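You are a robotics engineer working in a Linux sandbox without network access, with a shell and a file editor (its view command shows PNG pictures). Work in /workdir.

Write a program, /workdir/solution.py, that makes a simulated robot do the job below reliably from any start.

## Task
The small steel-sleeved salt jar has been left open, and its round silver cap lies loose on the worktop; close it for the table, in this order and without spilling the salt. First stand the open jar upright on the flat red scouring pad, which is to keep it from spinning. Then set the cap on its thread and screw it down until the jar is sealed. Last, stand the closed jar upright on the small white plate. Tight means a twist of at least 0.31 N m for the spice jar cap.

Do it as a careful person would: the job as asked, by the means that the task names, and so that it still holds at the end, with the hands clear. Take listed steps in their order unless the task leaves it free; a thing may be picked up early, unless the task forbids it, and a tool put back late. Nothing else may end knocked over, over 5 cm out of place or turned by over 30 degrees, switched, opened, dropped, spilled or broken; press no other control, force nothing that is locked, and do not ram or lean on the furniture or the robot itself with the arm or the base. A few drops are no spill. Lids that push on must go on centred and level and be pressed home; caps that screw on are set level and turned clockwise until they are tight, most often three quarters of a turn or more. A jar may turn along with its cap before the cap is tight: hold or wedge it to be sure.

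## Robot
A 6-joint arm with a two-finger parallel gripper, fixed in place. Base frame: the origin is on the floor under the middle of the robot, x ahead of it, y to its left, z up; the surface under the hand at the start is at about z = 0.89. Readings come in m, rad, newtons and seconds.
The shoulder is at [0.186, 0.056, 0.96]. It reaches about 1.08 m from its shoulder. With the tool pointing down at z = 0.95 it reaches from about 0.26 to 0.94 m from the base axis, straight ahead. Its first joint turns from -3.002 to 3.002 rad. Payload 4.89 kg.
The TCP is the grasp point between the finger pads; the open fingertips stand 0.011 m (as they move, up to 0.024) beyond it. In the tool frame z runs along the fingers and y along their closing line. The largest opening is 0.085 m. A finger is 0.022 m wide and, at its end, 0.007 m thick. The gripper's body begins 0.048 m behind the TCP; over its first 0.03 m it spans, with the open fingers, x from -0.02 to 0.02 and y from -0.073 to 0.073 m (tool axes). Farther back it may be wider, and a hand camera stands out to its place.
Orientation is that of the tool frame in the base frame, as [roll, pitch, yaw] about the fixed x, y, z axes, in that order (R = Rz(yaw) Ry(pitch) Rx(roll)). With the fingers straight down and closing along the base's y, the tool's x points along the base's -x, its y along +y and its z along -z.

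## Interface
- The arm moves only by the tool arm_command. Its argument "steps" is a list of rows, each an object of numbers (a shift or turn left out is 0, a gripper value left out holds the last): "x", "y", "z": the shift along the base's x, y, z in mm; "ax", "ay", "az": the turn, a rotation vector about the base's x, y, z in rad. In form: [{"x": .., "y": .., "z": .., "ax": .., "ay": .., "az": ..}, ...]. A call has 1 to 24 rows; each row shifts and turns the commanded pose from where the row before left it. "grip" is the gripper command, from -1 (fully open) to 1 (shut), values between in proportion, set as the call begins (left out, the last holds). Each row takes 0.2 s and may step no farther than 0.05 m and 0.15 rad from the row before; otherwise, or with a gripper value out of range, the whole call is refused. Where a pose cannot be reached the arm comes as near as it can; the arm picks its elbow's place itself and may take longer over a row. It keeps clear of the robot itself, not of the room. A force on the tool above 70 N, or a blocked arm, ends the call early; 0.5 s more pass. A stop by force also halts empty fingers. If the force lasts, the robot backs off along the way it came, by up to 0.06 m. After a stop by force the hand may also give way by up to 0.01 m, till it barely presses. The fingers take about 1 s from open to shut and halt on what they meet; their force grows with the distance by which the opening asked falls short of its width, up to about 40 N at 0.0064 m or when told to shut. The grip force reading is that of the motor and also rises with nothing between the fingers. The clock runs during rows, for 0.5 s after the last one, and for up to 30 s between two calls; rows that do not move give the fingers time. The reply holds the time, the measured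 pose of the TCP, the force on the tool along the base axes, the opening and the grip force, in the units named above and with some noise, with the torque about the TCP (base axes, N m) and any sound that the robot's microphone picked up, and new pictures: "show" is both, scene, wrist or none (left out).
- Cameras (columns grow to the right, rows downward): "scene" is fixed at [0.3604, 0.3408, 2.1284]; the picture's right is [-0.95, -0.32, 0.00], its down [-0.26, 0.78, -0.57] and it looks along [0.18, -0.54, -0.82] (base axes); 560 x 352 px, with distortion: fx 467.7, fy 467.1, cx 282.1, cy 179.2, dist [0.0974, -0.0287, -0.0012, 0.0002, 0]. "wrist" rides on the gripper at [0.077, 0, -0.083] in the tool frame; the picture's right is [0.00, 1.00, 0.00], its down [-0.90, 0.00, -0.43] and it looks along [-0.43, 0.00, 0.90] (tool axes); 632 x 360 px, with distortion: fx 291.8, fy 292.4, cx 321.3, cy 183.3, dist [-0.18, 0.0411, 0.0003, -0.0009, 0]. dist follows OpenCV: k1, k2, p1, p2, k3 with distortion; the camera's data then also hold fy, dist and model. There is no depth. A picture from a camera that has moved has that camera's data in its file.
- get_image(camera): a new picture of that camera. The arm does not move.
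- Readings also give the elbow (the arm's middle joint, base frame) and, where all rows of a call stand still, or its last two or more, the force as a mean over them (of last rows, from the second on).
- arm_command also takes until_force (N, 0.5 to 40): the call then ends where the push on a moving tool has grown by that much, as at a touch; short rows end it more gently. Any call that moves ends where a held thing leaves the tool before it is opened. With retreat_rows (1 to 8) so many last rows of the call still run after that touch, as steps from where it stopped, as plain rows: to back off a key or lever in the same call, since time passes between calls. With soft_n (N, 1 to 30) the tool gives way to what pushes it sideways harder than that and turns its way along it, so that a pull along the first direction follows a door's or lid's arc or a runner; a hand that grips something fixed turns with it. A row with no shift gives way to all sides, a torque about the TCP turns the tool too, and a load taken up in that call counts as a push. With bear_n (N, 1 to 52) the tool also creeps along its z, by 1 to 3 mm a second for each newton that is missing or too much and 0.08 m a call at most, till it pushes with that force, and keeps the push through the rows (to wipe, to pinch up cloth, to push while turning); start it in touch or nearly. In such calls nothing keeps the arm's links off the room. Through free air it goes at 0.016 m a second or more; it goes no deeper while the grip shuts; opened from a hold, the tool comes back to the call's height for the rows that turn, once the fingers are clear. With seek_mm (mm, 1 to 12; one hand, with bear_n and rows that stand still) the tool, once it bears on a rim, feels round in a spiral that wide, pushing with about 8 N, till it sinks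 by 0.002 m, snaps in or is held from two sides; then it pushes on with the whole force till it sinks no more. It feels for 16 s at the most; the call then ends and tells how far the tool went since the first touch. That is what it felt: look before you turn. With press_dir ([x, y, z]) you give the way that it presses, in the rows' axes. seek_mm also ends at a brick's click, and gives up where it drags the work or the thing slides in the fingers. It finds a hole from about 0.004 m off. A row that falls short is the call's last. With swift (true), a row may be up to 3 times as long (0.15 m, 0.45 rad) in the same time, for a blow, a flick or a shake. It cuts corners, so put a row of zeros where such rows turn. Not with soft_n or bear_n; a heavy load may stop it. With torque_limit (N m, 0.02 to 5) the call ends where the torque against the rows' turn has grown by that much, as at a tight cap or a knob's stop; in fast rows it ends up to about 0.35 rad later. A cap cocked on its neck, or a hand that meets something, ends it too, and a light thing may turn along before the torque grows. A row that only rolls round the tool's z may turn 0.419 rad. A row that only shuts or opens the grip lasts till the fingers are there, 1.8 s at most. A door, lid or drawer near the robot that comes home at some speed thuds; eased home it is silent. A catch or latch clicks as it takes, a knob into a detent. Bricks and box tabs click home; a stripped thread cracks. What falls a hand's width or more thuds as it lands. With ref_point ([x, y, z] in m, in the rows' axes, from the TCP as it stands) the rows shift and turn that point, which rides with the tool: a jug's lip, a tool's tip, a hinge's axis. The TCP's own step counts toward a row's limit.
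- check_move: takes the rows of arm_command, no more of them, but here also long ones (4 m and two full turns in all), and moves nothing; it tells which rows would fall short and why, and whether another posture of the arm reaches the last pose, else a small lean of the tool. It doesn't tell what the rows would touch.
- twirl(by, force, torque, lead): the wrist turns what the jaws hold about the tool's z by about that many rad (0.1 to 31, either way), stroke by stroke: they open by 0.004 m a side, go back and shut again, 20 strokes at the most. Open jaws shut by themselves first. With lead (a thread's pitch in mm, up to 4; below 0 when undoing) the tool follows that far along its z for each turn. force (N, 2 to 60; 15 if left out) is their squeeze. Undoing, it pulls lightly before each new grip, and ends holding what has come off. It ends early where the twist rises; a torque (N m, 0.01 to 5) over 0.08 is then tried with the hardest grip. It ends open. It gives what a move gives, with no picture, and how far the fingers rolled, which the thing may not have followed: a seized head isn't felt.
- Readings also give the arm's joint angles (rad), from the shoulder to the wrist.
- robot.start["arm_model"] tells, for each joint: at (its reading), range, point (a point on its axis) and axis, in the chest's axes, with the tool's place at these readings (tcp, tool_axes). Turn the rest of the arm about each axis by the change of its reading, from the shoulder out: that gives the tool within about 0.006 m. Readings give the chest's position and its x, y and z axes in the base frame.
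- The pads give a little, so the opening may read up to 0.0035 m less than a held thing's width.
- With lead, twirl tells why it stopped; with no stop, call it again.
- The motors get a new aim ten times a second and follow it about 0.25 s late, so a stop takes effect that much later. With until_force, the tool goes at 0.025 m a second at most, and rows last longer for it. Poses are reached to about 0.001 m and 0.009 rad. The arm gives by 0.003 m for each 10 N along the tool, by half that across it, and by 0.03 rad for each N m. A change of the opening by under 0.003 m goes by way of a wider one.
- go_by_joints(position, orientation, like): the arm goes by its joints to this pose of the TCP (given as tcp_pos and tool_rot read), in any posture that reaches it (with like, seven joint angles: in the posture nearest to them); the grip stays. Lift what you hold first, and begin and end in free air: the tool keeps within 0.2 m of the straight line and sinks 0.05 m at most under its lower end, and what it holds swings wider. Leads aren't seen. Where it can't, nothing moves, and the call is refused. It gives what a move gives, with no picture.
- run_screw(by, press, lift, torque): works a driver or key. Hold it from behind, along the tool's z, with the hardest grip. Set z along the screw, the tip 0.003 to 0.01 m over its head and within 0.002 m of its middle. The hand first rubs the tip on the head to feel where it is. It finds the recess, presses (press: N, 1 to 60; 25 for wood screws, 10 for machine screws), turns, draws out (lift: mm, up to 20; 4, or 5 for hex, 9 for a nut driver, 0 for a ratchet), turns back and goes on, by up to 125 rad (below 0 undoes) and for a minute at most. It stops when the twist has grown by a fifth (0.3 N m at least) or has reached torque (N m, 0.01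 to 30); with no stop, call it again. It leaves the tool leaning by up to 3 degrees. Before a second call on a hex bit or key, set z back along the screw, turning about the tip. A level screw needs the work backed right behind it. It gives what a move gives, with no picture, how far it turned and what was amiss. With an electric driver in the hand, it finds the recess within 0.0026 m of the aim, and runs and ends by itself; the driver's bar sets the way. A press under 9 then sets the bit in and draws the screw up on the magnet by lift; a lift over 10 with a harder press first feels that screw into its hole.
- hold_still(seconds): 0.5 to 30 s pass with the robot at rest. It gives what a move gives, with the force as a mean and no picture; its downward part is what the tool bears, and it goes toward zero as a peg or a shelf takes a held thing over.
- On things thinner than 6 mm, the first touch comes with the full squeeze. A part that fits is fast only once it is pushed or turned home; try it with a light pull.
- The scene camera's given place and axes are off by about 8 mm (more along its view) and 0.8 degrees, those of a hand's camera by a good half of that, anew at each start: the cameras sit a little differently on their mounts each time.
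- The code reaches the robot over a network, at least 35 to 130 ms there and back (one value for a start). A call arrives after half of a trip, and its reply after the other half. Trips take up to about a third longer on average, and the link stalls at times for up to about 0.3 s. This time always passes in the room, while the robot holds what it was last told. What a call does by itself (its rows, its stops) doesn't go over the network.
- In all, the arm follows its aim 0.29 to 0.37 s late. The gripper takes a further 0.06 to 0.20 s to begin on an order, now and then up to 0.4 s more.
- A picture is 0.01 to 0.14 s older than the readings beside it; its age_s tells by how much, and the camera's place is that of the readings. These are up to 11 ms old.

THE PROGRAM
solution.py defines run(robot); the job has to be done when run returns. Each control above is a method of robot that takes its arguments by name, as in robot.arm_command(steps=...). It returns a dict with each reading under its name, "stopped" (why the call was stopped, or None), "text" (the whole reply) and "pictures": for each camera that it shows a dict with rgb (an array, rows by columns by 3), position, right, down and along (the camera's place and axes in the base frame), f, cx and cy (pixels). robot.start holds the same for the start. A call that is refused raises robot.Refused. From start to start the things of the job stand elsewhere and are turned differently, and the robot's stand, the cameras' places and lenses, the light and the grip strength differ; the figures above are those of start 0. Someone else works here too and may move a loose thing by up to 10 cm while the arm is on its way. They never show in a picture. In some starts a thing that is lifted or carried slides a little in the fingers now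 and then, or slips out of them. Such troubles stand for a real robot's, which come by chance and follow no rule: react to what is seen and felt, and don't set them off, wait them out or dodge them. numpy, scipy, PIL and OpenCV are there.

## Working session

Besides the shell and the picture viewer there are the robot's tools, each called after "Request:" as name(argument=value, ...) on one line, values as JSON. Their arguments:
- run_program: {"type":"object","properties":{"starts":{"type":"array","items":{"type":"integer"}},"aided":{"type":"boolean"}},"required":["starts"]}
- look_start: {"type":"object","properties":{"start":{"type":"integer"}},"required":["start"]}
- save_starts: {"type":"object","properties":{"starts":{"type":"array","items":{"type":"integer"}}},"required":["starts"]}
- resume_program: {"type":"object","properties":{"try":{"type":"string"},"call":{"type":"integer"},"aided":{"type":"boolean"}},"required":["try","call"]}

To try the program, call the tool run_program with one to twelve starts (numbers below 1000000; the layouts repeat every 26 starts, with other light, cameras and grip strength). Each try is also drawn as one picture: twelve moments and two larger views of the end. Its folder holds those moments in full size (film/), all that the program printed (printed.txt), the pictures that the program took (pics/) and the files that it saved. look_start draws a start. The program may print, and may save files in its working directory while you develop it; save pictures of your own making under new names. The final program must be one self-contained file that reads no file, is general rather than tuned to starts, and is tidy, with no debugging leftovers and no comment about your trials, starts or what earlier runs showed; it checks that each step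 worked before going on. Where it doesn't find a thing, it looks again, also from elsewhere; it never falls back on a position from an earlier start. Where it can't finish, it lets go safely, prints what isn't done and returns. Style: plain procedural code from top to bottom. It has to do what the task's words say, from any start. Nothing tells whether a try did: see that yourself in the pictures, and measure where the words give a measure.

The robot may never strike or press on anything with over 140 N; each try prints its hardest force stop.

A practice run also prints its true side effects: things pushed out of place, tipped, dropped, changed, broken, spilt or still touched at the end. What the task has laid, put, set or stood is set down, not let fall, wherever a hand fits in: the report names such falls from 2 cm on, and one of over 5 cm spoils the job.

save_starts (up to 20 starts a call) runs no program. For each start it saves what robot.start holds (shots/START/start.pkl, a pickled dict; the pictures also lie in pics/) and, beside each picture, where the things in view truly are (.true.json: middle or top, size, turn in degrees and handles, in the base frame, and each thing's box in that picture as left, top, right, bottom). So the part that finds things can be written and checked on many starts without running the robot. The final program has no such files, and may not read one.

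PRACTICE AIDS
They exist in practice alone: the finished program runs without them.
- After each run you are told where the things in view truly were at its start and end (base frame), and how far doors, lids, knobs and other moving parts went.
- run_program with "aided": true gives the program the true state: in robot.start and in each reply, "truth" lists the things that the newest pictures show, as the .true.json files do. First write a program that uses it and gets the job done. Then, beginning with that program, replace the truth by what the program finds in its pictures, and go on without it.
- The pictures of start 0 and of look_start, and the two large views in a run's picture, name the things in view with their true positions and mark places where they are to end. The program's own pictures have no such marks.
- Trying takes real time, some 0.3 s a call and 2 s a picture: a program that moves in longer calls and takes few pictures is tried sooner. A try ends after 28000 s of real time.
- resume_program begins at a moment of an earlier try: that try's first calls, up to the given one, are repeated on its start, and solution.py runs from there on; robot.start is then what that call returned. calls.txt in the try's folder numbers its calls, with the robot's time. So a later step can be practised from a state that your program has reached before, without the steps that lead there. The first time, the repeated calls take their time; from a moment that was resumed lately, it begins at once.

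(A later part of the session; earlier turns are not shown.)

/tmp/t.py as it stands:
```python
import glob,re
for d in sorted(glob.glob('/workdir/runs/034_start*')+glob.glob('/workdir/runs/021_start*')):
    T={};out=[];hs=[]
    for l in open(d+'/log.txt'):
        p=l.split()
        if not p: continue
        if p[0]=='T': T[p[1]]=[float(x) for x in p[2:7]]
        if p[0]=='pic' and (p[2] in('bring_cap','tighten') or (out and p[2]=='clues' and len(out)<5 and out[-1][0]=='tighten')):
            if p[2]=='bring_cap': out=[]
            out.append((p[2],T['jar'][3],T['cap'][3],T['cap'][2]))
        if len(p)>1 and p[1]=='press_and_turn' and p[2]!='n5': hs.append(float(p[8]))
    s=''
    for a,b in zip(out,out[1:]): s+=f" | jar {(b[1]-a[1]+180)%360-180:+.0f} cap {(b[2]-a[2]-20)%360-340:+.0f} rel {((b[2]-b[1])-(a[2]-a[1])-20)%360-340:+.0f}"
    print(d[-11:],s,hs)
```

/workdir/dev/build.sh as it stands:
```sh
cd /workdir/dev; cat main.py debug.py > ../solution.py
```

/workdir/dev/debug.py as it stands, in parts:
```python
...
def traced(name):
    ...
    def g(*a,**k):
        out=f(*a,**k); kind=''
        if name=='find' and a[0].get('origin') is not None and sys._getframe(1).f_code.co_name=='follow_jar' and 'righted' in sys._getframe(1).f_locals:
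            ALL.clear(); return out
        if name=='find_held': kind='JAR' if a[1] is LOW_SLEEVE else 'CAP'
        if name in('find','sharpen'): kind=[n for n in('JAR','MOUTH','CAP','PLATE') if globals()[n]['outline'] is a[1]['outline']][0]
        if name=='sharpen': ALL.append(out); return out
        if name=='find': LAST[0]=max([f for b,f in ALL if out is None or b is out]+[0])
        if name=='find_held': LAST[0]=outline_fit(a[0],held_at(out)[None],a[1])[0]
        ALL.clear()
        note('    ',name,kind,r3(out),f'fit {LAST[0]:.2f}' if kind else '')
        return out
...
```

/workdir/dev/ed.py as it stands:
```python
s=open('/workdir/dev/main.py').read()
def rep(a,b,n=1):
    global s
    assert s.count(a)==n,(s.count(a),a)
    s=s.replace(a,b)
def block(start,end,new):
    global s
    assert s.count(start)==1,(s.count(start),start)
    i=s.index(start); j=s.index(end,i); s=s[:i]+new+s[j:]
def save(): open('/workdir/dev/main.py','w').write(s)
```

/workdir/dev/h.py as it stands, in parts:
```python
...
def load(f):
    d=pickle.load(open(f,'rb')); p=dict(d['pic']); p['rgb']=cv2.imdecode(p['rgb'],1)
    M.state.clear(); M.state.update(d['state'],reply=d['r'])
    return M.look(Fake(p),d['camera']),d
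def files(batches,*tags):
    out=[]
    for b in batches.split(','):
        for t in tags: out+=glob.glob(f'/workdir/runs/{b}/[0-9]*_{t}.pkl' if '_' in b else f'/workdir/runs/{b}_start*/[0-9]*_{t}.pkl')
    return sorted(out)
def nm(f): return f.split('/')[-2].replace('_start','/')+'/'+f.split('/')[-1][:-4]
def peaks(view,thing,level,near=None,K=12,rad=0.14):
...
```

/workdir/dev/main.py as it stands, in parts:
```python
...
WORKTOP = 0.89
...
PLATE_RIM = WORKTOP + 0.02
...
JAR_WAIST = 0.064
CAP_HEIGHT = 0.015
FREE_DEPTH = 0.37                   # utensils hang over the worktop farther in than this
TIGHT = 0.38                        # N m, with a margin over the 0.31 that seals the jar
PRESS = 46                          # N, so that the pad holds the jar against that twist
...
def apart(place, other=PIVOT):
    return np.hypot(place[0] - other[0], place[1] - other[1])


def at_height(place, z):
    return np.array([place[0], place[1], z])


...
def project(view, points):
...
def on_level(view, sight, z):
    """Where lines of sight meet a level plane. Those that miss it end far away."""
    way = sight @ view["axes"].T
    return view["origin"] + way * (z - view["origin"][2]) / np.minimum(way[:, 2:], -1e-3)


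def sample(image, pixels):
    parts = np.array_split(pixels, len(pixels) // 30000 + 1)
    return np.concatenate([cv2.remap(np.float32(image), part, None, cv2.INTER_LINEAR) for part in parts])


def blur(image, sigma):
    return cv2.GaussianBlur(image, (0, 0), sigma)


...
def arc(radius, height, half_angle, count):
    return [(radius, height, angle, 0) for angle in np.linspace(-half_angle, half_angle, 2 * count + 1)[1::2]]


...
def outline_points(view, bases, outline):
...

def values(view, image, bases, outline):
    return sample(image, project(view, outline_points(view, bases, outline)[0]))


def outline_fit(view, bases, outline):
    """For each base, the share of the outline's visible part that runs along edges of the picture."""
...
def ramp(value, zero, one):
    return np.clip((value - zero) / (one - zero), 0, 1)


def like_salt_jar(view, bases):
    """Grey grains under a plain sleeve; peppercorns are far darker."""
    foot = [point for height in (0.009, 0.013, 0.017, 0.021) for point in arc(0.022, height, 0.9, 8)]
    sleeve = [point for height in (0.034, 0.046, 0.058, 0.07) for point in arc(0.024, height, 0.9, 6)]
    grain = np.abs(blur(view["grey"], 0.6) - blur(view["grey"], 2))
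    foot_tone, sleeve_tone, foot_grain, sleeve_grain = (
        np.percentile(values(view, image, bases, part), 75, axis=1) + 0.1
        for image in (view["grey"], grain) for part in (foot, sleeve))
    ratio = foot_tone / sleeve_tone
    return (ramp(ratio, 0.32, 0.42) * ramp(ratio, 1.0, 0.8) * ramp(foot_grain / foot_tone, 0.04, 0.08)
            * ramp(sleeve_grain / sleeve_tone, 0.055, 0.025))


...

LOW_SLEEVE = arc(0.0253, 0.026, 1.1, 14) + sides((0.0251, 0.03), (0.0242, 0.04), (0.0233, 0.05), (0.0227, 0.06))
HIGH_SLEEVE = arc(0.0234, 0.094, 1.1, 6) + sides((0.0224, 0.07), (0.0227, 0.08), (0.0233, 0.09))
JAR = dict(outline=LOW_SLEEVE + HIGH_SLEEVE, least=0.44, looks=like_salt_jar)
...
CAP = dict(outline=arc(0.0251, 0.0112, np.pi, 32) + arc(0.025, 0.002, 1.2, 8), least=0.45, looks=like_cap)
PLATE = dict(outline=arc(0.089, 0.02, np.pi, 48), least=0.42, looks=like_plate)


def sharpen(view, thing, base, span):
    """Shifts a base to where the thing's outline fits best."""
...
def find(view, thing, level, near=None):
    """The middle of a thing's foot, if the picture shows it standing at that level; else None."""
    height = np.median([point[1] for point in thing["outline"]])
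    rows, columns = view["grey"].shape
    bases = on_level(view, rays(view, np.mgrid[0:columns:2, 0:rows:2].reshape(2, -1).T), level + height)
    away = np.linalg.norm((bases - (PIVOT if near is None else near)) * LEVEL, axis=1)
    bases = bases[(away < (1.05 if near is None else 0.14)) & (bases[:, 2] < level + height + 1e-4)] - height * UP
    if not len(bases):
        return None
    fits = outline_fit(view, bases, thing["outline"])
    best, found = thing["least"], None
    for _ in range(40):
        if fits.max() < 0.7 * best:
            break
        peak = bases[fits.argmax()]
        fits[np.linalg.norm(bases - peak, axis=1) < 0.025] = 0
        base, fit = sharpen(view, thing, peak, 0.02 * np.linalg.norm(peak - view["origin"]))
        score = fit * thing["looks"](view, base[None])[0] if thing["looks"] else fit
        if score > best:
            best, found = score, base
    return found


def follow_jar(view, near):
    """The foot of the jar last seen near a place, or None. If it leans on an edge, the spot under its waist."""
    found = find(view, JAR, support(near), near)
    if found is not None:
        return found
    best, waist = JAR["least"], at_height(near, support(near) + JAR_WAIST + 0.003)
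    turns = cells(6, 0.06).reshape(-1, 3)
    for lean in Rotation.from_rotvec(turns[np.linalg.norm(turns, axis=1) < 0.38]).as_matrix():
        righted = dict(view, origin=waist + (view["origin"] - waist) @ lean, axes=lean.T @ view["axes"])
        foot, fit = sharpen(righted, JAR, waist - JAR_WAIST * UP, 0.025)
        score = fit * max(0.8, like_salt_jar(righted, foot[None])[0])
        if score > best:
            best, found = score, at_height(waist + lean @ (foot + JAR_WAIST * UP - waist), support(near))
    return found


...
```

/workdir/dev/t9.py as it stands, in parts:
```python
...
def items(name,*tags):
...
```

```bash
cd /workdir/dev; cat > /tmp/e.py <<'E'
import sys; sys.path.insert(0,'/workdir/dev')
from ed import *
rep('''def values(view, image, bases, outline):
    return sample(image, project(view, outline_points(view, bases, outline)[0]))
''','''def values(view, image, base, outline):
    return sample(image, project(view, outline_points(view, base[None], outline)[0]))[0]
''')
block('def like_salt_jar(view, bases):','LOW_SLEEVE =','''def like_salt_jar(view, base):
    """Grey grains under a plain sleeve; peppercorns are far darker."""
    foot = [point for height in (0.009, 0.013, 0.017, 0.021) for point in arc(0.022, height, 0.9, 8)]
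    sleeve = [point for height in (0.034, 0.046, 0.058, 0.07) for point in arc(0.024, height, 0.9, 6)]
    grain = np.abs(blur(view["grey"], 0.6) - blur(view["grey"], 2))
    foot_tone, sleeve_tone, foot_grain, sleeve_grain = (
        np.percentile(values(view, image, base, part), 75) + 0.1
        for image in (view["grey"], grain) for part in (foot, sleeve))
    ratio = foot_tone / sleeve_tone
    return (ramp(ratio, 0.32, 0.42) * ramp(ratio, 1.0, 0.8) * ramp(foot_grain / foot_tone, 0.04, 0.08)
            * ramp(sleeve_grain / sleeve_tone, 0.055, 0.025))


def like_cap(view, base):
    """Polished steel, with glints and dark reflections, lying in the open."""
    top = [point for radius in (0.004, 0.008, 0.012, 0.016, 0.02) for point in arc(radius, 0.014, np.pi, 16)]
    tones = values(view, view["grey"], base, top)
    around = values(view, view["pale"] | view["red"] | 1 - view["clear"], base, arc(0.045, 0, np.pi, 24))
    return (ramp(tones.max() / view["white"], 0.8, 1.0) * ramp(tones.std() / (tones.mean() + 1), 0.06, 0.12)
            * ramp(around.mean(), 0.3, 0.6))


def like_plate(view, base):
    """A pale dish, but not a bowl, whose narrower rim looks as wide because it is higher."""
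    dish = arc(0.05, 0.008, np.pi, 16) + arc(0.075, 0.014, np.pi, 24)
    pale, seen = (values(view, view[name], base, dish).sum() for name in ("pale", "clear"))
    sight = (at_height(base, PLATE_RIM) - view["origin"]) @ view["axes"]
    bowl = at_height(on_level(view, sight[None], WORKTOP + BOWL_HEIGHT)[0], WORKTOP)
    bowl_lead = sharpen(view, BOWL, bowl, 0.02)[1] - outline_fit(view, base[None], PLATE["outline"])[0]
    return ramp(pale / (seen + 1), 0.3, 0.65) * ramp(bowl_lead, 0.12, 0.04)


''')
rep('''looks=like_plate)
''','''looks=like_plate)
BOWL = dict(outline=arc(0.064, BOWL_HEIGHT, np.pi, 48))
''')
rep('''CAP_HEIGHT = 0.015
''','''CAP_HEIGHT = 0.015
BOWL_HEIGHT = 0.062
''')
rep('thing["looks"](view, base[None])[0] if','thing["looks"](view, base) if')
rep('like_salt_jar(righted, foot[None])[0])','like_salt_jar(righted, foot))')
save()
E
python3 /tmp/e.py; sed -i "s/for n in('JAR','MOUTH','CAP','PLATE') if/for n in('JAR','MOUTH','CAP','PLATE','BOWL') if/; s/if name=='sharpen': ALL.append(out); return out/if name=='sharpen':\n            if kind!='BOWL': ALL.append(out)\n            return out/" debug.py
cat > fa.py <<'E'
# best false and true scores per picture
from h import *
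from main import *
from multiprocessing import Pool
def one(f):
    v,d=load(f); out=[]; n=int(f.split('/')[-1][:2]); run=f.rsplit('/',1)[0]
    T=dict(d['T'])
    for g in sorted(glob.glob(run+'/*.pkl')):
        if all(k in T for k in('jar','cap','plate')): break
        for k,t in pickle.load(open(g,'rb'))['T'].items(): T.setdefault(k,t)
    for k,thing,r in (('cap',CAP,0.04),('jar',JAR,0.05),('plate',PLATE,0.07)):
        t=T[k]['centre']; bad=(0,None); good=0
        for b,fit in peaks(v,thing,0.89,None,K=14):
            if fit<0.3: continue
            s=float(fit*thing['looks'](v,b))
            if apart(b,t)<r: good=max(good,s)
            elif s>bad[0] and not(k=='cap' and t[2]>0.95 and apart(b,t)<0.3): bad=(s,b[:2].round(2).tolist())
        out.append((k,good,bad,nm(f)))
    return out
if __name__=='__main__':
    fs=files(sys.argv[1],'look_towards','find_worktop','sight_jar')
    R=sum(Pool(2).map(one,fs),[]); pickle.dump(R,open('/tmp/fa.pkl','wb')); print(len(fs))
    for k in('cap','jar','plate'):
        print(k); [print('   ',f'{r[2][0]:.2f}',r[2][1],r[3],f'true {r[1]:.2f}') for r in sorted([r for r in R if r[0]==k],key=lambda r:-r[2][0])[:10]]
E
time OMP_NUM_THREADS=1 python3 fa.py 021,034,046
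```

```text
508
cap
    0.58 [0.59, -0.78] 034/44/27_sight_jar true 0.00
    0.56 [0.54, -0.75] 034/51/26_sight_jar true 0.00
    0.51 [0.81, 0.01] 034/50/29_look_towards true 0.60
    0.50 [0.74, -0.72] 034/49/44_sight_jar true 0.02
    0.50 [0.4, -0.88] 021/33/34_sight_jar true 0.00
    0.50 [0.59, -0.78] 046/122/29_sight_jar true 0.00
    0.50 [0.66, 0.35] 034/44/12_look_towards true 0.69
    0.49 [0.66, 0.36] 046/122/14_look_towards true 0.14
    0.49 [0.72, -0.68] 046/375/31_sight_jar true 0.00
    0.48 [0.58, -0.82] 021/30/50_sight_jar true 0.00
jar
    0.55 [0.78, 0.63] 046/122/01_find_worktop true 0.00
    0.49 [0.91, -0.61] 021/30/37_sight_jar true 0.71
    0.49 [0.54, -0.68] 021/28/10_look_towards true 0.00
    0.47 [0.63, -0.51] 046/349/36_sight_jar true 0.61
    0.47 [0.64, -0.5] 046/375/23_sight_jar true 0.64
    0.46 [0.56, -0.69] 034/54/03_look_towards true 0.00
    0.45 [0.9, -0.64] 046/114/01_find_worktop true 0.00
    0.44 [0.4, -0.29] 021/32/03_look_towards true 0.60
    0.44 [0.63, -0.5] 046/349/23_sight_jar true 0.64
    0.44 [0.74, -0.5] 034/55/26_sight_jar true 0.59
plate
    0.49 [0.74, -0.7] 021/39/43_sight_jar true 0.52
    0.47 [0.92, 0.21] 046/269/27_look_towards true 0.00
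    0.46 [0.7, -0.56] 046/334/34_sight_jar true 0.59
    0.46 [0.9, 0.16] 034/44/13_sight_jar true 0.00
    0.46 [0.91, 0.42] 034/54/12_sight_jar true 0.00
    0.45 [0.96, 0.1] 046/349/23_sight_jar true 0.68
    0.45 [0.91, 0.16] 046/200/13_sight_jar true 0.00
    0.45 [0.8, -0.7] 046/375/23_sight_jar true 0.64
    0.45 [0.66, -0.57] 034/48/35_sight_jar true 0.54
    0.45 [0.74, -0.73] 046/114/43_sight_jar true 0.55
real	7m36.650s
user	13m27.860s
sys	1m6.945s
```

```bash
cd /workdir; python3 - <<'E'
import glob,numpy as np,json,collections
N={'rock salt jar':'jar','scouring pad':'pad','side plate':'plate','spice jar cap':'cap'}
S=collections.defaultdict(dict)
for f in glob.glob('/workdir/shots/*/pics/000_*.true.json'):
    j=json.load(open(f)); j=j if isinstance(j,list) else [v for v in j.values() if isinstance(v,list)][0]
    for t in j:
        if t.get('name') in N and t['centre'][2]<0.97: S[int(f.split('/')[3])%26][N[t['name']]]=np.array(t['centre'][:2])
n=0
for d in sorted(glob.glob('/workdir/runs/0*_start*')):
    try: L=open(d+'/log.txt').read().split('\n')
    except: continue
    if 'find_worktop' not in ''.join(L[:3]): continue
    s=int(d.split('start')[-1])%26; held=set(); n+=1; told=set()
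    for l in L:
        p=l.split()
        if len(p)>2 and p[1] in('take_jar.g','take_cap.g') and float(l.split(' g ')[1].split()[0])>10: held.add(p[1][5:8])
        if p and p[0]=='T' and p[1] not in held|told and p[1] in S[s] and float(p[4])<0.97:
            v=np.array([float(x) for x in p[2:4]])
            if np.linalg.norm(v-S[s][p[1]])>0.012: print(d[-12:],p[1],S[s][p[1]],v); told.add(p[1])
print(n)
E
sh dev/build.sh
```

```text
72
```

Request:
run_program(starts=[349,32,122,406,407,408,409,410,411,412,413,414], aided=true)

```text
start 349: the program ran to its end; ended at 207 s after 141 calls; force stops 0; side effects: none; picture: runs/047_start349/film.png
truly, at the start (base frame, m): rock salt jar middle [1.011, -0.009, 0.938], turned -22.0 degrees; scouring pad middle [0.743, -0.123, 0.895], turned -12.0 degrees; side plate middle [0.677, -0.573, 0.9], turned 106.0 degrees
truly, at the end (base frame, m): rock salt jar middle [0.679, -0.575, 0.944], turned -64.0 degrees; scouring pad middle [0.745, -0.128, 0.895], turned -13.0 degrees; side plate middle [0.677, -0.573, 0.9], turned 106.0 degrees; spice jar cap middle [0.679, -0.575, 1.0], turned 81.0 degrees; rubber glove middle [0.84, -0.5, 1.285], its own corners [[0.772, -0.461, 1.217], [0.775, -0.48, 1.226], [0.899, -0.534, 1.149], [0.875, -0.508, 1.449]], 15% lying open; rubber glove middle [0.862, -0.487, 1.285], its own corners [[0.796, -0.444, 1.217], [0.827, -0.479, 1.448], [0.926, -0.512, 1.149], [0.905, -0.494, 1.234]], 16% lying open; cotton glove middle [0.835, -0.384, 1.342], its own corners [[0.781, -0.334, 1.339], [0.797, -0.365, 1.267], [0.872, -0.426, 1.265], [0.861, -0.397, 1.436]], 22% lying open; wooden spatula middle [0.845, -0.245, 1.285], turned -38.0 degrees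; palm scrubber middle [0.836, -0.282, 1.36], turned -150.0 degrees
truly, parts that move: pepper mill head turns from 0 (shut) to 360 (open) degrees: 0 at the start, 0 to 0 on the way, 0 at the end; sesame mill head turns from 0 (shut) to 360 (open) degrees: -0 at the start, -0 to -0 on the way, -0 at the end; kitchen scale tare button slides from 0 (shut) to 2 (open) mm: -0 at the start, -0 to -0 on the way, -0 at the end; small tongs arm turns from 0 (shut) to 3 (open) degrees: -0 at the start, -0 to -0 on the way, -0 at the end
The jar is closed and stands on the plate.

start 32: the program ran to its end; ended at 203 s after 126 calls; force stops 0; side effects: none; picture: runs/047_start32/film.png
truly, at the start (base frame, m): rock salt jar middle [0.936, -0.148, 0.938], turned -80.0 degrees; scouring pad middle [0.456, -0.321, 0.895], turned -8.0 degrees; side plate middle [0.515, -0.575, 0.9], turned 107.0 degrees; spice jar cap middle [0.59, -0.18, 0.897], turned -90.0 degrees
truly, at the end (base frame, m): rock salt jar middle [0.515, -0.575, 0.944], turned -124.0 degrees; scouring pad middle [0.456, -0.323, 0.895], turned -8.0 degrees; side plate middle [0.515, -0.575, 0.9], turned 107.0 degrees; spice jar cap middle [0.515, -0.575, 1.0], turned 48.0 degrees
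truly, parts that move: kitchen scale tare button slides from 0 (shut) to 2 (open) mm: -0 at the start, -0 to -0 on the way, -0 at the end; pepper mill head turns from 0 (shut) to 360 (open) degrees: 0 at the start, 0 to 0 on the way, 0 at the end; sesame mill head turns from 0 (shut) to 360 (open) degrees: -0 at the start, -0 to -0 on the way, -0 at the end
The jar is closed and stands on the plate.

start 122: the program ran to its end; ended at 218 s after 139 calls; force stops 0; side effects: none; picture: runs/047_start122/film.png
truly, at the start (base frame, m): rock salt jar middle [0.915, -0.141, 0.938], turned -178.0 degrees; scouring pad middle [0.463, -0.358, 0.895], turned -138.0 degrees; side plate middle [0.587, -0.576, 0.9], turned 170.0 degrees; mug middle [0.68, 0.02, 0.937], turned 110.0 degrees; cereal bowl middle [0.69, 0.22, 0.921], turned -90.0 degrees; kitchen scale tare button middle [0.654, 0.355, 0.909], slid to -0.0 (shut 0.0, open 0.002); tumbler middle [0.8, 0.13, 0.936], turned -90.0 degrees; spice jar cap middle [0.59, -0.18, 0.897], turned -90.0 degrees; cutlery drawer middle [0.601, 0.177, 0.75], slid to 0.0 (shut 0.0, open 0.42)
truly, at the end (base frame, m): rock salt jar middle [0.587, -0.576, 0.944], turned 135.0 degrees; scouring pad middle [0.464, -0.359, 0.895], turned -138.0 degrees; side plate middle [0.587, -0.576, 0.9], turned 170.0 degrees; spice jar cap middle [0.587, -0.576, 1.0], turned 32.0 degrees
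truly, parts that move: kitchen scale tare button slides from 0 (shut) to 2 (open) mm: -0 at the start, -0 to -0 on the way, -0 at the end; cutlery drawer slides from 0 (shut) to 420 (open) mm: 0 at the start, 0 to 0 on the way, 0 at the end; pepper mill head turns from 0 (shut) to 360 (open) degrees: 0 at the start, 0 to 0 on the way, 0 at the end; sesame mill head turns from 0 (shut) to 360 (open) degrees: -0 at the start, -0 to -0 on the way, -0 at the end; small tongs arm turns from 0 (shut) to 3 (open) degrees: -0 at the start, -0 to -0 on the way, -0 at the end
The jar is closed and stands on the plate.

start 406: the program ran to its end; ended at 193 s after 127 calls; force stops 0; side effects: none; picture: runs/047_start406/film.png
truly, at the start (base frame, m): rock salt jar middle [0.894, -0.157, 0.938], turned 19.0 degrees; scouring pad middle [0.752, -0.236, 0.895], turned -54.0 degrees; side plate middle [0.389, -0.616, 0.9], turned -178.0 degrees; ladle middle [0.793, -0.164, 1.326], turned -38.0 degrees; mug middle [0.63, 0.02, 0.937], turned 110.0 degrees; serving spoon middle [0.796, -0.201, 1.323], turned -38.0 degrees; narrow turner middle [0.794, -0.249, 1.327], turned -38.0 degrees; spice jar cap middle [0.54, -0.18, 0.897], turned -90.0 degrees; cereal bowl middle [0.64, 0.22, 0.921], turned -90.0 degrees; wide turner middle [0.796, -0.294, 1.32], turned -38.0 degrees
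truly, at the end (base frame, m): rock salt jar middle [0.39, -0.618, 0.944], turned -27.0 degrees; scouring pad middle [0.752, -0.236, 0.895], turned -55.0 degrees; side plate middle [0.389, -0.616, 0.9], turned -178.0 degrees; spice jar cap middle [0.39, -0.618, 1.0], turned 66.0 degrees
truly, parts that move: pepper mill head turns from 0 (shut) to 360 (open) degrees: 0 at the start, 0 to 0 on the way, 0 at the end; sesame mill head turns from 0 (shut) to 360 (open) degrees: -0 at the start, -0 to -0 on the way, -0 at the end; cutlery drawer slides from 0 (shut) to 420 (open) mm: 0 at the start, 0 to 0 on the way, 0 at the end
The jar is closed and stands on the plate.

start 407: the program ran to its end; ended at 211 s after 145 calls; force stops 0; side effects: none; picture: runs/047_start407/film.png
truly, at the start (base frame, m): rock salt jar middle [0.904, -0.149, 0.938], turned 66.0 degrees; scouring pad middle [0.684, -0.314, 0.895], turned 132.0 degrees; side plate middle [0.614, -0.63, 0.9], turned -49.0 degrees; mug middle [0.63, 0.02, 0.937], turned 110.0 degrees; cereal bowl middle [0.64, 0.22, 0.921], turned -90.0 degrees; spice jar cap middle [0.54, -0.18, 0.897], turned -90.0 degrees; ladle middle [0.793, -0.164, 1.326], turned -38.0 degrees; tumbler middle [0.75, 0.13, 0.936], turned -90.0 degrees; serving spoon middle [0.796, -0.201, 1.323], turned -38.0 degrees; narrow turner middle [0.794, -0.249, 1.327], turned -38.0 degrees; sesame pinch pot middle [0.81, 0.01, 0.913], turned -90.0 degrees
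truly, at the end (base frame, m): rock salt jar middle [0.616, -0.629, 0.944], turned 26.0 degrees; scouring pad middle [0.685, -0.316, 0.895], turned 132.0 degrees; side plate middle [0.614, -0.63, 0.9], turned -49.0 degrees; spice jar cap middle [0.616, -0.629, 1.0], turned 115.0 degrees; wooden spatula middle [0.795, -0.345, 1.285], turned -38.0 degrees; rubber glove middle [0.79, -0.6, 1.285], its own corners [[0.722, -0.561, 1.217], [0.725, -0.58, 1.226], [0.848, -0.634, 1.149], [0.825, -0.608, 1.449]], 15% lying open; cotton glove middle [0.785, -0.484, 1.342], its own corners [[0.731, -0.434, 1.339], [0.747, -0.465, 1.267], [0.822, -0.526, 1.265], [0.811, -0.497, 1.436]], 22% lying open; rubber glove middle [0.812, -0.587, 1.285], its own corners [[0.746, -0.544, 1.217], [0.777, -0.579, 1.448], [0.876, -0.612, 1.149], [0.855, -0.594, 1.234]], 16% lying open; palm scrubber middle [0.786, -0.382, 1.36], turned -150.0 degrees; palm scrubber middle [0.804, -0.413, 1.352], turned -150.0 degrees; wide turner middle [0.796, -0.294, 1.32], turned -38.0 degrees; cotton glove middle [0.817, -0.48, 1.342], its own corners [[0.78, -0.438, 1.265], [0.791, -0.467, 1.436], [0.871, -0.53, 1.339], [0.855, -0.499, 1.267]], 23% lying open
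truly, parts that move: pepper mill head turns from 0 (shut) to 360 (open) degrees: 0 at the start, 0 to 0 on the way, 0 at the end; sesame mill head turns from 0 (shut) to 360 (open) degrees: -0 at the start, -0 to -0 on the way, -0 at the end; cutlery drawer slides from 0 (shut) to 420 (open) mm: 0 at the start, 0 to 0 on the way, 0 at the end; small tongs arm turns from 0 (shut) to 3 (open) degrees: -0 at the start, -0 to -0 on the way, -0 at the end
The jar is closed and stands on the plate.

start 408: the program ran to its end; ended at 199 s after 126 calls; force stops 0; side effects: none; picture: runs/047_start408/film.png
truly, at the start (base frame, m): rock salt jar middle [0.915, -0.141, 0.938], turned -178.0 degrees; scouring pad middle [0.463, -0.358, 0.895], turned -138.0 degrees; side plate middle [0.587, -0.576, 0.9], turned 170.0 degrees; spice jar cap middle [0.59, -0.18, 0.897], turned -90.0 degrees; mug middle [0.68, 0.02, 0.937], turned 110.0 degrees; ladle middle [0.843, -0.164, 1.326], turned -38.0 degrees; serving spoon middle [0.846, -0.201, 1.323], turned -38.0 degrees; narrow turner middle [0.844, -0.249, 1.327], turned -38.0 degrees; wide turner middle [0.846, -0.294, 1.32], turned -38.0 degrees
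truly, at the end (base frame, m): rock salt jar middle [0.586, -0.575, 0.944], turned 115.0 degrees; scouring pad middle [0.463, -0.36, 0.895], turned -138.0 degrees; side plate middle [0.587, -0.576, 0.9], turned 170.0 degrees; spice jar cap middle [0.586, -0.575, 1.0], turned 13.0 degrees
truly, parts that move: kitchen scale tare button slides from 0 (shut) to 2 (open) mm: -0 at the start, -0 to -0 on the way, -0 at the end; pepper mill head turns from 0 (shut) to 360 (open) degrees: 0 at the start, 0 to 0 on the way, 0 at the end; sesame mill head turns from 0 (shut) to 360 (open) degrees: -0 at the start, -0 to -0 on the way, -0 at the end; small tongs arm turns from 0 (shut) to 3 (open) degrees: -0 at the start, -0 to -0 on the way, -0 at the end
The jar is closed and stands on the plate.

start 409: the program ran to its end; ended at 210 s after 129 calls; force stops 0; side effects: none; picture: runs/047_start409/film.png
truly, at the start (base frame, m): rock salt jar middle [0.884, -0.155, 0.938], turned 161.0 degrees; scouring pad middle [0.394, -0.301, 0.895], turned 108.0 degrees; side plate middle [0.53, -0.649, 0.9], turned 79.0 degrees; mug middle [0.63, 0.02, 0.937], turned 110.0 degrees; ladle middle [0.793, -0.164, 1.326], turned -38.0 degrees; serving spoon middle [0.796, -0.201, 1.323], turned -38.0 degrees; spice jar cap middle [0.54, -0.18, 0.897], turned -90.0 degrees; narrow turner middle [0.794, -0.249, 1.327], turned -38.0 degrees; cereal bowl middle [0.64, 0.22, 0.921], turned -90.0 degrees; wide turner middle [0.796, -0.294, 1.32], turned -38.0 degrees; tumbler middle [0.75, 0.13, 0.936], turned -90.0 degrees
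truly, at the end (base frame, m): rock salt jar middle [0.531, -0.649, 0.944], turned 94.0 degrees; scouring pad middle [0.394, -0.302, 0.895], turned 107.0 degrees; side plate middle [0.53, -0.649, 0.9], turned 79.0 degrees; spice jar cap middle [0.531, -0.649, 1.0], turned 39.0 degrees
truly, parts that move: pepper mill head turns from 0 (shut) to 360 (open) degrees: 0 at the start, 0 to 0 on the way, 0 at the end; cutlery drawer slides from 0 (shut) to 420 (open) mm: 0 at the start, 0 to 0 on the way, 0 at the end; sesame mill head turns from 0 (shut) to 360 (open) degrees: -0 at the start, -0 to -0 on the way, -0 at the end; small tongs arm turns from 0 (shut) to 3 (open) degrees: -0 at the start, -0 to -0 on the way, -0 at the end
The jar is closed and stands on the plate.

start 410: the program ran to its end; ended at 216 s after 134 calls; force stops 0; side effects: none; picture: runs/047_start410/film.png
truly, at the start (base frame, m): rock salt jar middle [1.004, -0.028, 0.938], turned -101.0 degrees; scouring pad middle [0.423, -0.248, 0.895], turned 19.0 degrees; side plate middle [0.704, -0.515, 0.9], turned -10.0 degrees; mug middle [0.68, 0.12, 0.937], turned 110.0 degrees; cereal bowl middle [0.69, 0.32, 0.921], turned -90.0 degrees; spice jar cap middle [0.59, -0.08, 0.897], turned -90.0 degrees
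truly, at the end (base frame, m): rock salt jar middle [0.703, -0.513, 0.944], turned -150.0 degrees; scouring pad middle [0.423, -0.249, 0.895], turned 19.0 degrees; side plate middle [0.704, -0.515, 0.9], turned -10.0 degrees; spice jar cap middle [0.703, -0.513, 1.0], turned 61.0 degrees; rubber glove middle [0.84, -0.499, 1.285], its own corners [[0.772, -0.461, 1.217], [0.775, -0.48, 1.226], [0.899, -0.534, 1.149], [0.875, -0.507, 1.449]], 15% lying open; wooden spatula middle [0.845, -0.245, 1.285], turned -38.0 degrees; rubber glove middle [0.862, -0.486, 1.285], its own corners [[0.796, -0.444, 1.217], [0.827, -0.479, 1.448], [0.926, -0.511, 1.149], [0.905, -0.493, 1.234]], 16% lying open; cotton glove middle [0.835, -0.384, 1.342], its own corners [[0.781, -0.334, 1.339], [0.797, -0.365, 1.267], [0.872, -0.426, 1.265], [0.861, -0.397, 1.436]], 22% lying open; palm scrubber middle [0.836, -0.282, 1.36], turned -150.0 degrees; palm scrubber middle [0.854, -0.313, 1.352], turned -150.0 degrees; wide turner middle [0.846, -0.194, 1.32], turned -38.0 degrees; cotton glove middle [0.867, -0.38, 1.342], its own corners [[0.83, -0.338, 1.265], [0.841, -0.367, 1.436], [0.921, -0.43, 1.339], [0.905, -0.399, 1.267]], 23% lying open
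truly, parts that move: pepper mill head turns from 0 (shut) to 360 (open) degrees: 0 at the start, 0 to 0 on the way, 0 at the end; sesame mill head turns from 0 (shut) to 360 (open) degrees: -0 at the start, -0 to -0 on the way, -0 at the end; strip light switch turns from -5 (shut) to 5 (open) degrees: 5 at the start, 5 to 5 on the way, 5 at the end; cutlery drawer slides from 0 (shut) to 420 (open) mm: 0 at the start, 0 to 0 on the way, 0 at the end; small tongs arm turns from 0 (shut) to 3 (open) degrees: -0 at the start, -0 to -0 on the way, -0 at the end
The jar is closed and stands on the plate.

start 411: the program ran to its end; ended at 199 s after 130 calls; force stops 0; side effects: none; picture: runs/047_start411/film.png
truly, at the start (base frame, m): rock salt jar middle [0.947, -0.023, 0.938], turned 148.0 degrees; scouring pad middle [0.749, -0.055, 0.895], turned 81.0 degrees; side plate middle [0.687, -0.526, 0.9], turned 47.0 degrees
truly, at the end (base frame, m): rock salt jar middle [0.687, -0.524, 0.944], turned 105.0 degrees; scouring pad middle [0.749, -0.058, 0.895], turned 81.0 degrees; side plate middle [0.687, -0.526, 0.9], turned 47.0 degrees; spice jar cap middle [0.687, -0.524, 1.0], turned 55.0 degrees; rubber glove middle [0.84, -0.5, 1.285], its own corners [[0.772, -0.461, 1.217], [0.775, -0.48, 1.226], [0.899, -0.534, 1.149], [0.875, -0.508, 1.449]], 15% lying open; wooden spatula middle [0.845, -0.245, 1.285], turned -38.0 degrees; rubber glove middle [0.862, -0.487, 1.285], its own corners [[0.796, -0.444, 1.217], [0.827, -0.479, 1.448], [0.926, -0.512, 1.149], [0.905, -0.494, 1.234]], 16% lying open; cotton glove middle [0.835, -0.384, 1.342], its own corners [[0.781, -0.334, 1.339], [0.797, -0.365, 1.267], [0.872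, -0.426, 1.265], [0.861, -0.397, 1.436]], 22% lying open; palm scrubber middle [0.836, -0.282, 1.36], turned -150.0 degrees; palm scrubber middle [0.854, -0.313, 1.352], turned -150.0 degrees; wide turner middle [0.846, -0.194, 1.32], turned -38.0 degrees; cotton glove middle [0.867, -0.38, 1.342], its own corners [[0.83, -0.338, 1.265], [0.841, -0.367, 1.436], [0.921, -0.43, 1.339], [0.905, -0.399, 1.267]], 23% lying open
truly, parts that move: pepper mill head turns from 0 (shut) to 360 (open) degrees: 0 at the start, 0 to 0 on the way, 0 at the end; sesame mill head turns from 0 (shut) to 360 (open) degrees: -0 at the start, -0 to -0 on the way, -0 at the end; long tongs arm turns from 0 (shut) to 4 (open) degrees: -0 at the start, -0 to -0 on the way, -0 at the end
The jar is closed and stands on the plate.

start 412: the program ran to its end; ended at 193 s after 128 calls; force stops 0; side effects: none; picture: runs/047_start412/film.png
truly, at the start (base frame, m): rock salt jar middle [0.966, -0.097, 0.938], turned 95.0 degrees; scouring pad middle [0.538, -0.333, 0.895], turned 11.0 degrees; side plate middle [0.462, -0.516, 0.9], turned 83.0 degrees
truly, at the end (base frame, m): rock salt jar middle [0.463, -0.516, 0.944], turned 61.0 degrees; scouring pad middle [0.54, -0.334, 0.895], turned 10.0 degrees; side plate middle [0.462, -0.516, 0.9], turned 83.0 degrees; spice jar cap middle [0.463, -0.516, 1.0], turned 28.0 degrees
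truly, parts that move: sesame mill head turns from 0 (shut) to 360 (open) degrees: -0 at the start, -0 to -0 on the way, -0 at the end; pepper mill head turns from 0 (shut) to 360 (open) degrees: 0 at the start, 0 to 0 on the way, 0 at the end
The jar is closed and stands on the plate.

start 413: the program ran to its end; ended at 197 s after 122 calls; force stops 0; side effects: none; picture: runs/047_start413/film.png
truly, at the start (base frame, m): rock salt jar middle [0.869, -0.097, 0.938], turned -123.0 degrees; scouring pad middle [0.442, -0.304, 0.895], turned 14.0 degrees; side plate middle [0.382, -0.561, 0.9], turned -21.0 degrees; spice jar cap middle [0.54, -0.13, 0.897], turned -90.0 degrees
truly, at the end (base frame, m): rock salt jar middle [0.382, -0.56, 0.944], turned 159.0 degrees; scouring pad middle [0.445, -0.305, 0.895], turned 13.0 degrees; side plate middle [0.382, -0.561, 0.9], turned -21.0 degrees; spice jar cap middle [0.382, -0.56, 1.0], turned 16.0 degrees
truly, parts that move: pepper mill head turns from 0 (shut) to 360 (open) degrees: 0 at the start, 0 to 0 on the way, 0 at the end; sesame mill head turns from 0 (shut) to 360 (open) degrees: -0 at the start, -0 to -0 on the way, -0 at the end
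The jar is closed and stands on the plate.

start 414: the program ran to its end; ended at 245 s after 145 calls; force stops 0; side effects: none; picture: runs/047_start414/film.png
truly, at the start (base frame, m): rock salt jar middle [0.876, -0.108, 0.938], turned 155.0 degrees; scouring pad middle [0.382, -0.406, 0.895], turned 55.0 degrees; side plate middle [0.609, -0.536, 0.9], turned 158.0 degrees; spice jar cap middle [0.54, -0.18, 0.897], turned -90.0 degrees; narrow turner middle [0.794, -0.249, 1.327], turned -38.0 degrees; serving spoon middle [0.796, -0.201, 1.323], turned -38.0 degrees; wide turner middle [0.796, -0.294, 1.32], turned -38.0 degrees; ladle middle [0.793, -0.164, 1.326], turned -38.0 degrees; wooden spatula middle [0.795, -0.345, 1.285], turned -38.0 degrees; palm scrubber middle [0.786, -0.382, 1.36], turned -150.0 degrees; mug middle [0.63, 0.02, 0.937], turned 110.0 degrees; palm scrubber middle [0.804, -0.413, 1.352], turned -150.0 degrees
truly, at the end (base frame, m): rock salt jar middle [0.609, -0.535, 0.944], turned 112.0 degrees; scouring pad middle [0.384, -0.41, 0.895], turned 55.0 degrees; side plate middle [0.609, -0.536, 0.9], turned 158.0 degrees; spice jar cap middle [0.609, -0.535, 1.0], turned 56.0 degrees; wooden spatula middle [0.795, -0.345, 1.285], turned -38.0 degrees; wide turner middle [0.796, -0.294, 1.32], turned -38.0 degrees; palm scrubber middle [0.786, -0.382, 1.36], turned -150.0 degrees; narrow turner middle [0.794, -0.249, 1.327], turned -38.0 degrees; palm scrubber middle [0.804, -0.413, 1.352], turned -150.0 degrees; cotton glove middle [0.785, -0.484, 1.342], its own corners [[0.731, -0.434, 1.339], [0.747, -0.465, 1.267], [0.822, -0.526, 1.265], [0.811, -0.497, 1.436]], 22% lying open
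truly, parts that move: strip light switch turns from -5 (shut) to 5 (open) degrees: 5 at the start, 5 to 5 on the way, 5 at the end; kitchen scale tare button slides from 0 (shut) to 2 (open) mm: -0 at the start, -0 to -0 on the way, -0 at the end; pepper mill head turns from 0 (shut) to 360 (open) degrees: 0 at the start, 0 to 0 on the way, 0 at the end; sesame mill head turns from 0 (shut) to 360 (open) degrees: -0 at the start, -0 to -0 on the way, -0 at the end; small tongs arm turns from 0 (shut) to 3 (open) degrees: -0 at the start, -0 to -0 on the way, -0 at the end
The jar is closed and stands on the plate.
```

```bash
cd /workdir; python3 dev/sum.py $(ls runs | tail -1 | cut -c1-3) v | sed 's/| _heldJAR[^|]*//'
```

```text
047_start32 t=202.7 pics=44 ang=258.0 Gj Gc TQ17 TQ3 Gj
     CAP 54,63,68,65,68,77 | JAR 62,68,75,58,64,77,75,80,79,62,73 | MOUTH 79 | _heldCAP 65 | PLATE 49,71,40,52,54,60
047_start122 t=217.7 pics=51 ang=259.0 Gj Gc TQ18 TQ3 Gj
     CAP 53,x67,45,x58,59,x60,x47,63,62,64,62,66,77 | JAR 59,64,70,59,64,74,67,70,73,63,48 | MOUTH 83 | _heldCAP 65 | PLATE 74,32,28,x28,30,x20,32
047_start349 t=207.1 pics=50 ang=260.0 Gj Gc TQ16 TQ3 Gj touch@40
     CAP 53,58,56,63,69,72 | JAR 81,85,81,73,66,80,79,83,78,73,63 | MOUTH 83 | _heldCAP 55 | PLATE x47,x40,x36,x47,79,75,82,77,52,64
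047_start406 t=193.1 pics=43 ang=261.0 Gj Gc TQ19 TQ3 Gj
     CAP 59,63,64,65,72,69 | JAR 60,67,65,56,68,75,72,86,76,63,65 | MOUTH 86 | _heldCAP 56 | PLATE 57,62,60,61,42,55
047_start407 t=210.8 pics=50 ang=258.0 Gj slid16@16 slid40@17 Gj Gc TQ16 TQ3 Gj
     CAP 48,66,63,63,65,74 | JAR 67,73,70,58,64,69,70,57,x61,77,76,80,71,70,69 | MOUTH 83 | _heldCAP 66 | PLATE 75,59,74,70,44,53
047_start408 t=198.8 pics=45 ang=258.0 Gj Gc TQ17 TQ4 Gj
     CAP x66,57,62,57,62,71,77 | JAR 63,69,75,55,59,77,79,79,57,70,68 | MOUTH 82 | _heldCAP 61 | PLATE 82,61,46,52,46,55
047_start409 t=209.7 pics=46 ang=259.0 Gj Gc TQ17 TQ3 Gj
     CAP 51,60,59,66,68,77 | JAR 58,69,69,53,68,71,74,82,79,75,72 | MOUTH 83 | _heldCAP 66 | PLATE 65,67,51,66,52,58
047_start410 t=215.6 pics=47 ang=260.0 Gj Gc TQ17 TQ3 Gj
     CAP 56,57,55,65,70,80 | JAR 76,72,76,63,66,70,66,76,67,73,64 | MOUTH 83 | _heldCAP 70 | PLATE 76,58,46,71,48,52
047_start411 t=199.4 pics=46 ang=261.0 Gj touch@16 Gc TQ18 TQ3 Gj
     CAP 45,54,54,58,70,73 | JAR 68,67,70,55,55,77,80,79,70,62,62 | MOUTH 86 | _heldCAP 48 | PLATE x53,x37,43,57,70,72,46,50
047_start412 t=192.5 pics=43 ang=252.0 Gj Gc TQ17 TQ3 Gj
     CAP 55,56,57,67,71,78 | JAR 68,72,73,59,66,79,77,79,70,61,70 | MOUTH 81 | _heldCAP 65 | PLATE 53,66,62,63,47,58
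047_start413 t=196.6 pics=43 ang=259.0 Gj Gc TQ17 TQ3 Gj
     CAP 50,68,62,67,69,77 | JAR 58,69,72,51,60,75,71,81,60,78,74 | MOUTH 80 | _heldCAP 65 | PLATE 86,62,53,61,55,56
047_start414 t=244.5 pics=50 ang=258.0 Gj Gc TQ17 TQ3 Gj
     CAP x53,55,62,59,64,66,72 | JAR 61,71,67,x56,66,68,50,61,74,74,79,78,76,67 | MOUTH 84 | _heldCAP 73 | PLATE 85,56,33,58,48,54
```

```bash
cd /workdir; sed -i "s#glob.glob('/workdir/runs/034_start\*')+glob.glob('/workdir/runs/021_start\*')#glob.glob('/workdir/runs/047_start41[23]')#" /tmp/t.py; python3 /tmp/t.py; grep -A12 "pic 2[89] take_cap\|pic 27 take_cap" runs/047_start412/log.txt | grep -E "^[0-9]" | cut -c1-125 | tail -8; echo ---407; grep -A26 "pic 15 " runs/047_start407/log.txt | cut -c1-170; echo ---414; grep -B3 -A14 "find JAR None" runs/047_start414/log.txt | cut -c1-130; echo ---touch; grep -h -A1 "carry.m.*changed by" runs/047_start{349,411}/log.txt | cut -c1-150; grep -h "find PLATE" runs/047_start411/log.txt | head -4
```

```text
47_start412  | jar -8 cap -170 rel -162 | jar -3 cap -93 rel -90 [-0.286, -0.306]
47_start413  | jar -7 cap -177 rel -170 | jar -3 cap -92 rel -89 [-0.264, -0.275]
96.6 take_cap.m n4 | 0.5912 -0.1295 0.9537 | 1.570 1.569 | F 0.2 -0.4 0.7 Tz -0.03 w 0.0664 g 0.1 q7 -2.058 
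99.5 take_cap.m n4 | 0.5901 -0.1301 0.9152 | 1.569 1.569 | F -0.2 -0.5 -0.7 Tz -0.02 w 0.0664 g 0.0 q7 -2.058 
100.5 take_cap.m n2 | 0.5902 -0.1300 0.9135 | 1.569 1.569 | F 0.1 -0.1 0.5 Tz 0.02 w 0.0664 g 0.2 q7 -2.059 
102.4 take_cap.g n1 | 0.5894 -0.1300 0.9139 | 1.569 1.569 | F -0.6 -0.6 2.9 Tz 0.04 w 0.0502 g 36.4 q7 -2.059 
103.5 bring_cap.m n2 | 0.5881 -0.1303 0.9324 | 1.570 1.569 | F -0.6 0.6 -0.3 Tz 0.0 w 0.0502 g 36.7 q7 -2.059 
104.7 bring_cap.m n3 | 0.5794 -0.1695 0.9331 | 1.569 1.578 | F 0.5 -1.0 0.0 Tz 0.0 w 0.0502 g 36.6 q7 -2.131 
106.5 bring_cap.m n6 | 0.5774 -0.1705 1.0366 | 1.569 1.569 | F -0.1 0.5 0.0 Tz 0.01 w 0.0502 g 36.2 q7 -2.135 
108.0 bring_cap.m n4 | 0.5391 -0.2831 1.0329 | 1.570 1.569 | F 0.8 1.1 -0.2 Tz 0.0 w 0.0502 g 36.7 q7 -2.347 
---407
  pic 15 take_jar wrist
     find JAR 0.9030 -0.1484 0.8900 fit 0.64
     follow_jar  0.9030 -0.1484 0.8900 
36.5 take_jar.g n1 | 0.8957 -0.1466 0.9543 | -0.270 0.731 | F -0.1 0.1 0.5 Tz 0.02 w 0.0484 g 36.0 q7 -0.056 
39.0 carry.m n6 | 0.8963 -0.1466 0.9788 | -0.270 0.733 | F -0.3 -0.1 -1.9 Tz 0.02 w 0.0467 g 36.4 q7 -0.056 
41.5 carry.m n6 | 0.8580 -0.1353 0.9788 | -0.270 0.730 | F 0.7 1.4 -1.1 Tz -0.01 w 0.0467 g 35.8 q7 -0.054 
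    T jar 0.867 -0.137 0.945 63.0 2
  pic 16 carry wrist
     find_held JAR 0.0076 0.0000 -0.0813 fit 0.52
     find_pad  None 
44.1 carry.m n4 | 0.8573 -0.1357 0.9964 | -0.267 0.737 | F 0.3 -0.2 3.1 Tz 0.0 w 0.044 g 36.6 q7 -0.058 
    T jar 0.866 -0.137 0.939 57.0 2
  pic 17 carry wrist
     find_held JAR 0.0076 0.0000 -0.1053 fit 0.42
     find_pad  None 
46.1 carry.m n5 | 0.8576 -0.1359 1.0178 | -0.268 0.739 | F 1.5 0.2 -1.5 Tz -0.02 w 0.044 g 36.5 q7 -0.056 
    T jar 0.866 -0.137 0.960 57.0 2
  pic 18 carry wrist
     find_held JAR 0.0076 0.0000 -0.1048 fit 0.46
     find_pad  None 
48.8 carry.m n6 | 0.8197 -0.1365 1.0190 | -0.178 0.726 | F 0.6 0.9 -2.2 Tz 0.0 w 0.044 g 36.6 q7 -0.155 
    T jar 0.829 -0.137 0.961 62.0 2
  pic 19 carry wrist
     find_held JAR 0.0076 0.0000 -0.1053 fit 0.48
     find_pad  None 
51.7 carry.m n6 | 0.7830 -0.1363 1.0193 | -0.186 0.731 | F -0.4 -0.7 -1.0 Tz 0.01 w 0.044 g 36.4 q7 -0.162 
    T jar 0.792 -0.137 0.962 61.0 2
---414
     follow_jar  0.8773 -0.1083 0.8900 
41.9 take_jar.m n4 | 0.8278 -0.0980 0.9631 | -0.220 0.730 | F 0.4 0.5 -0.2 Tz -0.01 w 0.0609 g 0.0 q7 -0.072 
  pic 15 take_jar wrist
     find JAR None fit 0.56
     follow_jar  0.8564 -0.0981 0.8900 
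45.2 back_off.g n1 | 0.8276 -0.0981 0.9631 | -0.220 0.730 | F 0.4 -1.1 0.2 Tz 0.0 w 0.0665 g 0.0 q7 -0.072 
46.6 back_off.m n3 | 0.7841 -0.0879 0.9878 | -0.220 0.730 | F 0.3 0.1 -0.5 Tz -0.02 w 0.0665 g 0.1 q7 -0.077 
48.1 back_off.m n3 | 0.7534 -0.0819 1.0603 | -0.219 0.738 | F 0.0 -0.2 -0.5 Tz -0.02 w 0.0665 g 0.1 q7 -0.086 
49.5 rise.m n3 | 0.6960 -0.0814 1.0601 | -0.219 0.732 | F -0.1 0.7 -0.4 Tz 0.0 w 0.0665 g 0.1 q7 -0.11 
52.9 look_towards.m n13 | 0.3691 -0.3902 1.1206 | -0.894 1.557 | F -0.1 1.0 0.0 Tz 0.02 w 0.0665 g 0.0 q7 -0.283 
  pic 16 look_towards wrist
     find_pad  0.3825 -0.4055 0.9699 
56.4 sight_jar.m n12 | 0.6397 -0.0710 1.0604 | -0.129 0.871 | F 0.3 -0.1 -0.3 Tz -0.01 w 0.0665 g 0.0 q7 -0.239 
  pic 17 sight_jar wrist
     find JAR 0.8796 -0.1088 0.8900 fit 0.66
     follow_jar  0.8796 -0.1088 0.8900 
     clear_heading  -0.2193 
58.0 take_jar.g n1 | 0.6397 -0.0713 1.0604 | -0.127 0.871 | F -0.3 0.3 0.8 Tz 0.02 w 0.0614 g 0.0 q7 -0.241 
---touch
171.9 carry.m n9 | 0.7044 -0.2180 0.9835 | -0.328 0.730 | F -1.1 -0.3 -2.5 Tz 0.0 w 0.0489 g 40.3 q7 -0.18 stopped in row 5: the force on the tool cha
    T jar 0.715 -0.221 0.965 -40.0 1
--
45.9 carry.m n6 | 0.8750 -0.0183 0.9789 | -0.047 0.735 | F 0.5 0.5 -1.2 Tz 0.0 w 0.047 g 41.2 q7 -0.122 stopped in row 5: the force on the tool change
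    T jar 0.885 -0.018 0.960 145.0 2
     find PLATE None fit 0.53
     find PLATE None fit 0.37
     find PLATE 0.6875 -0.5289 0.8900 fit 0.43
     find PLATE 0.6878 -0.5265 0.8900 fit 0.57
```

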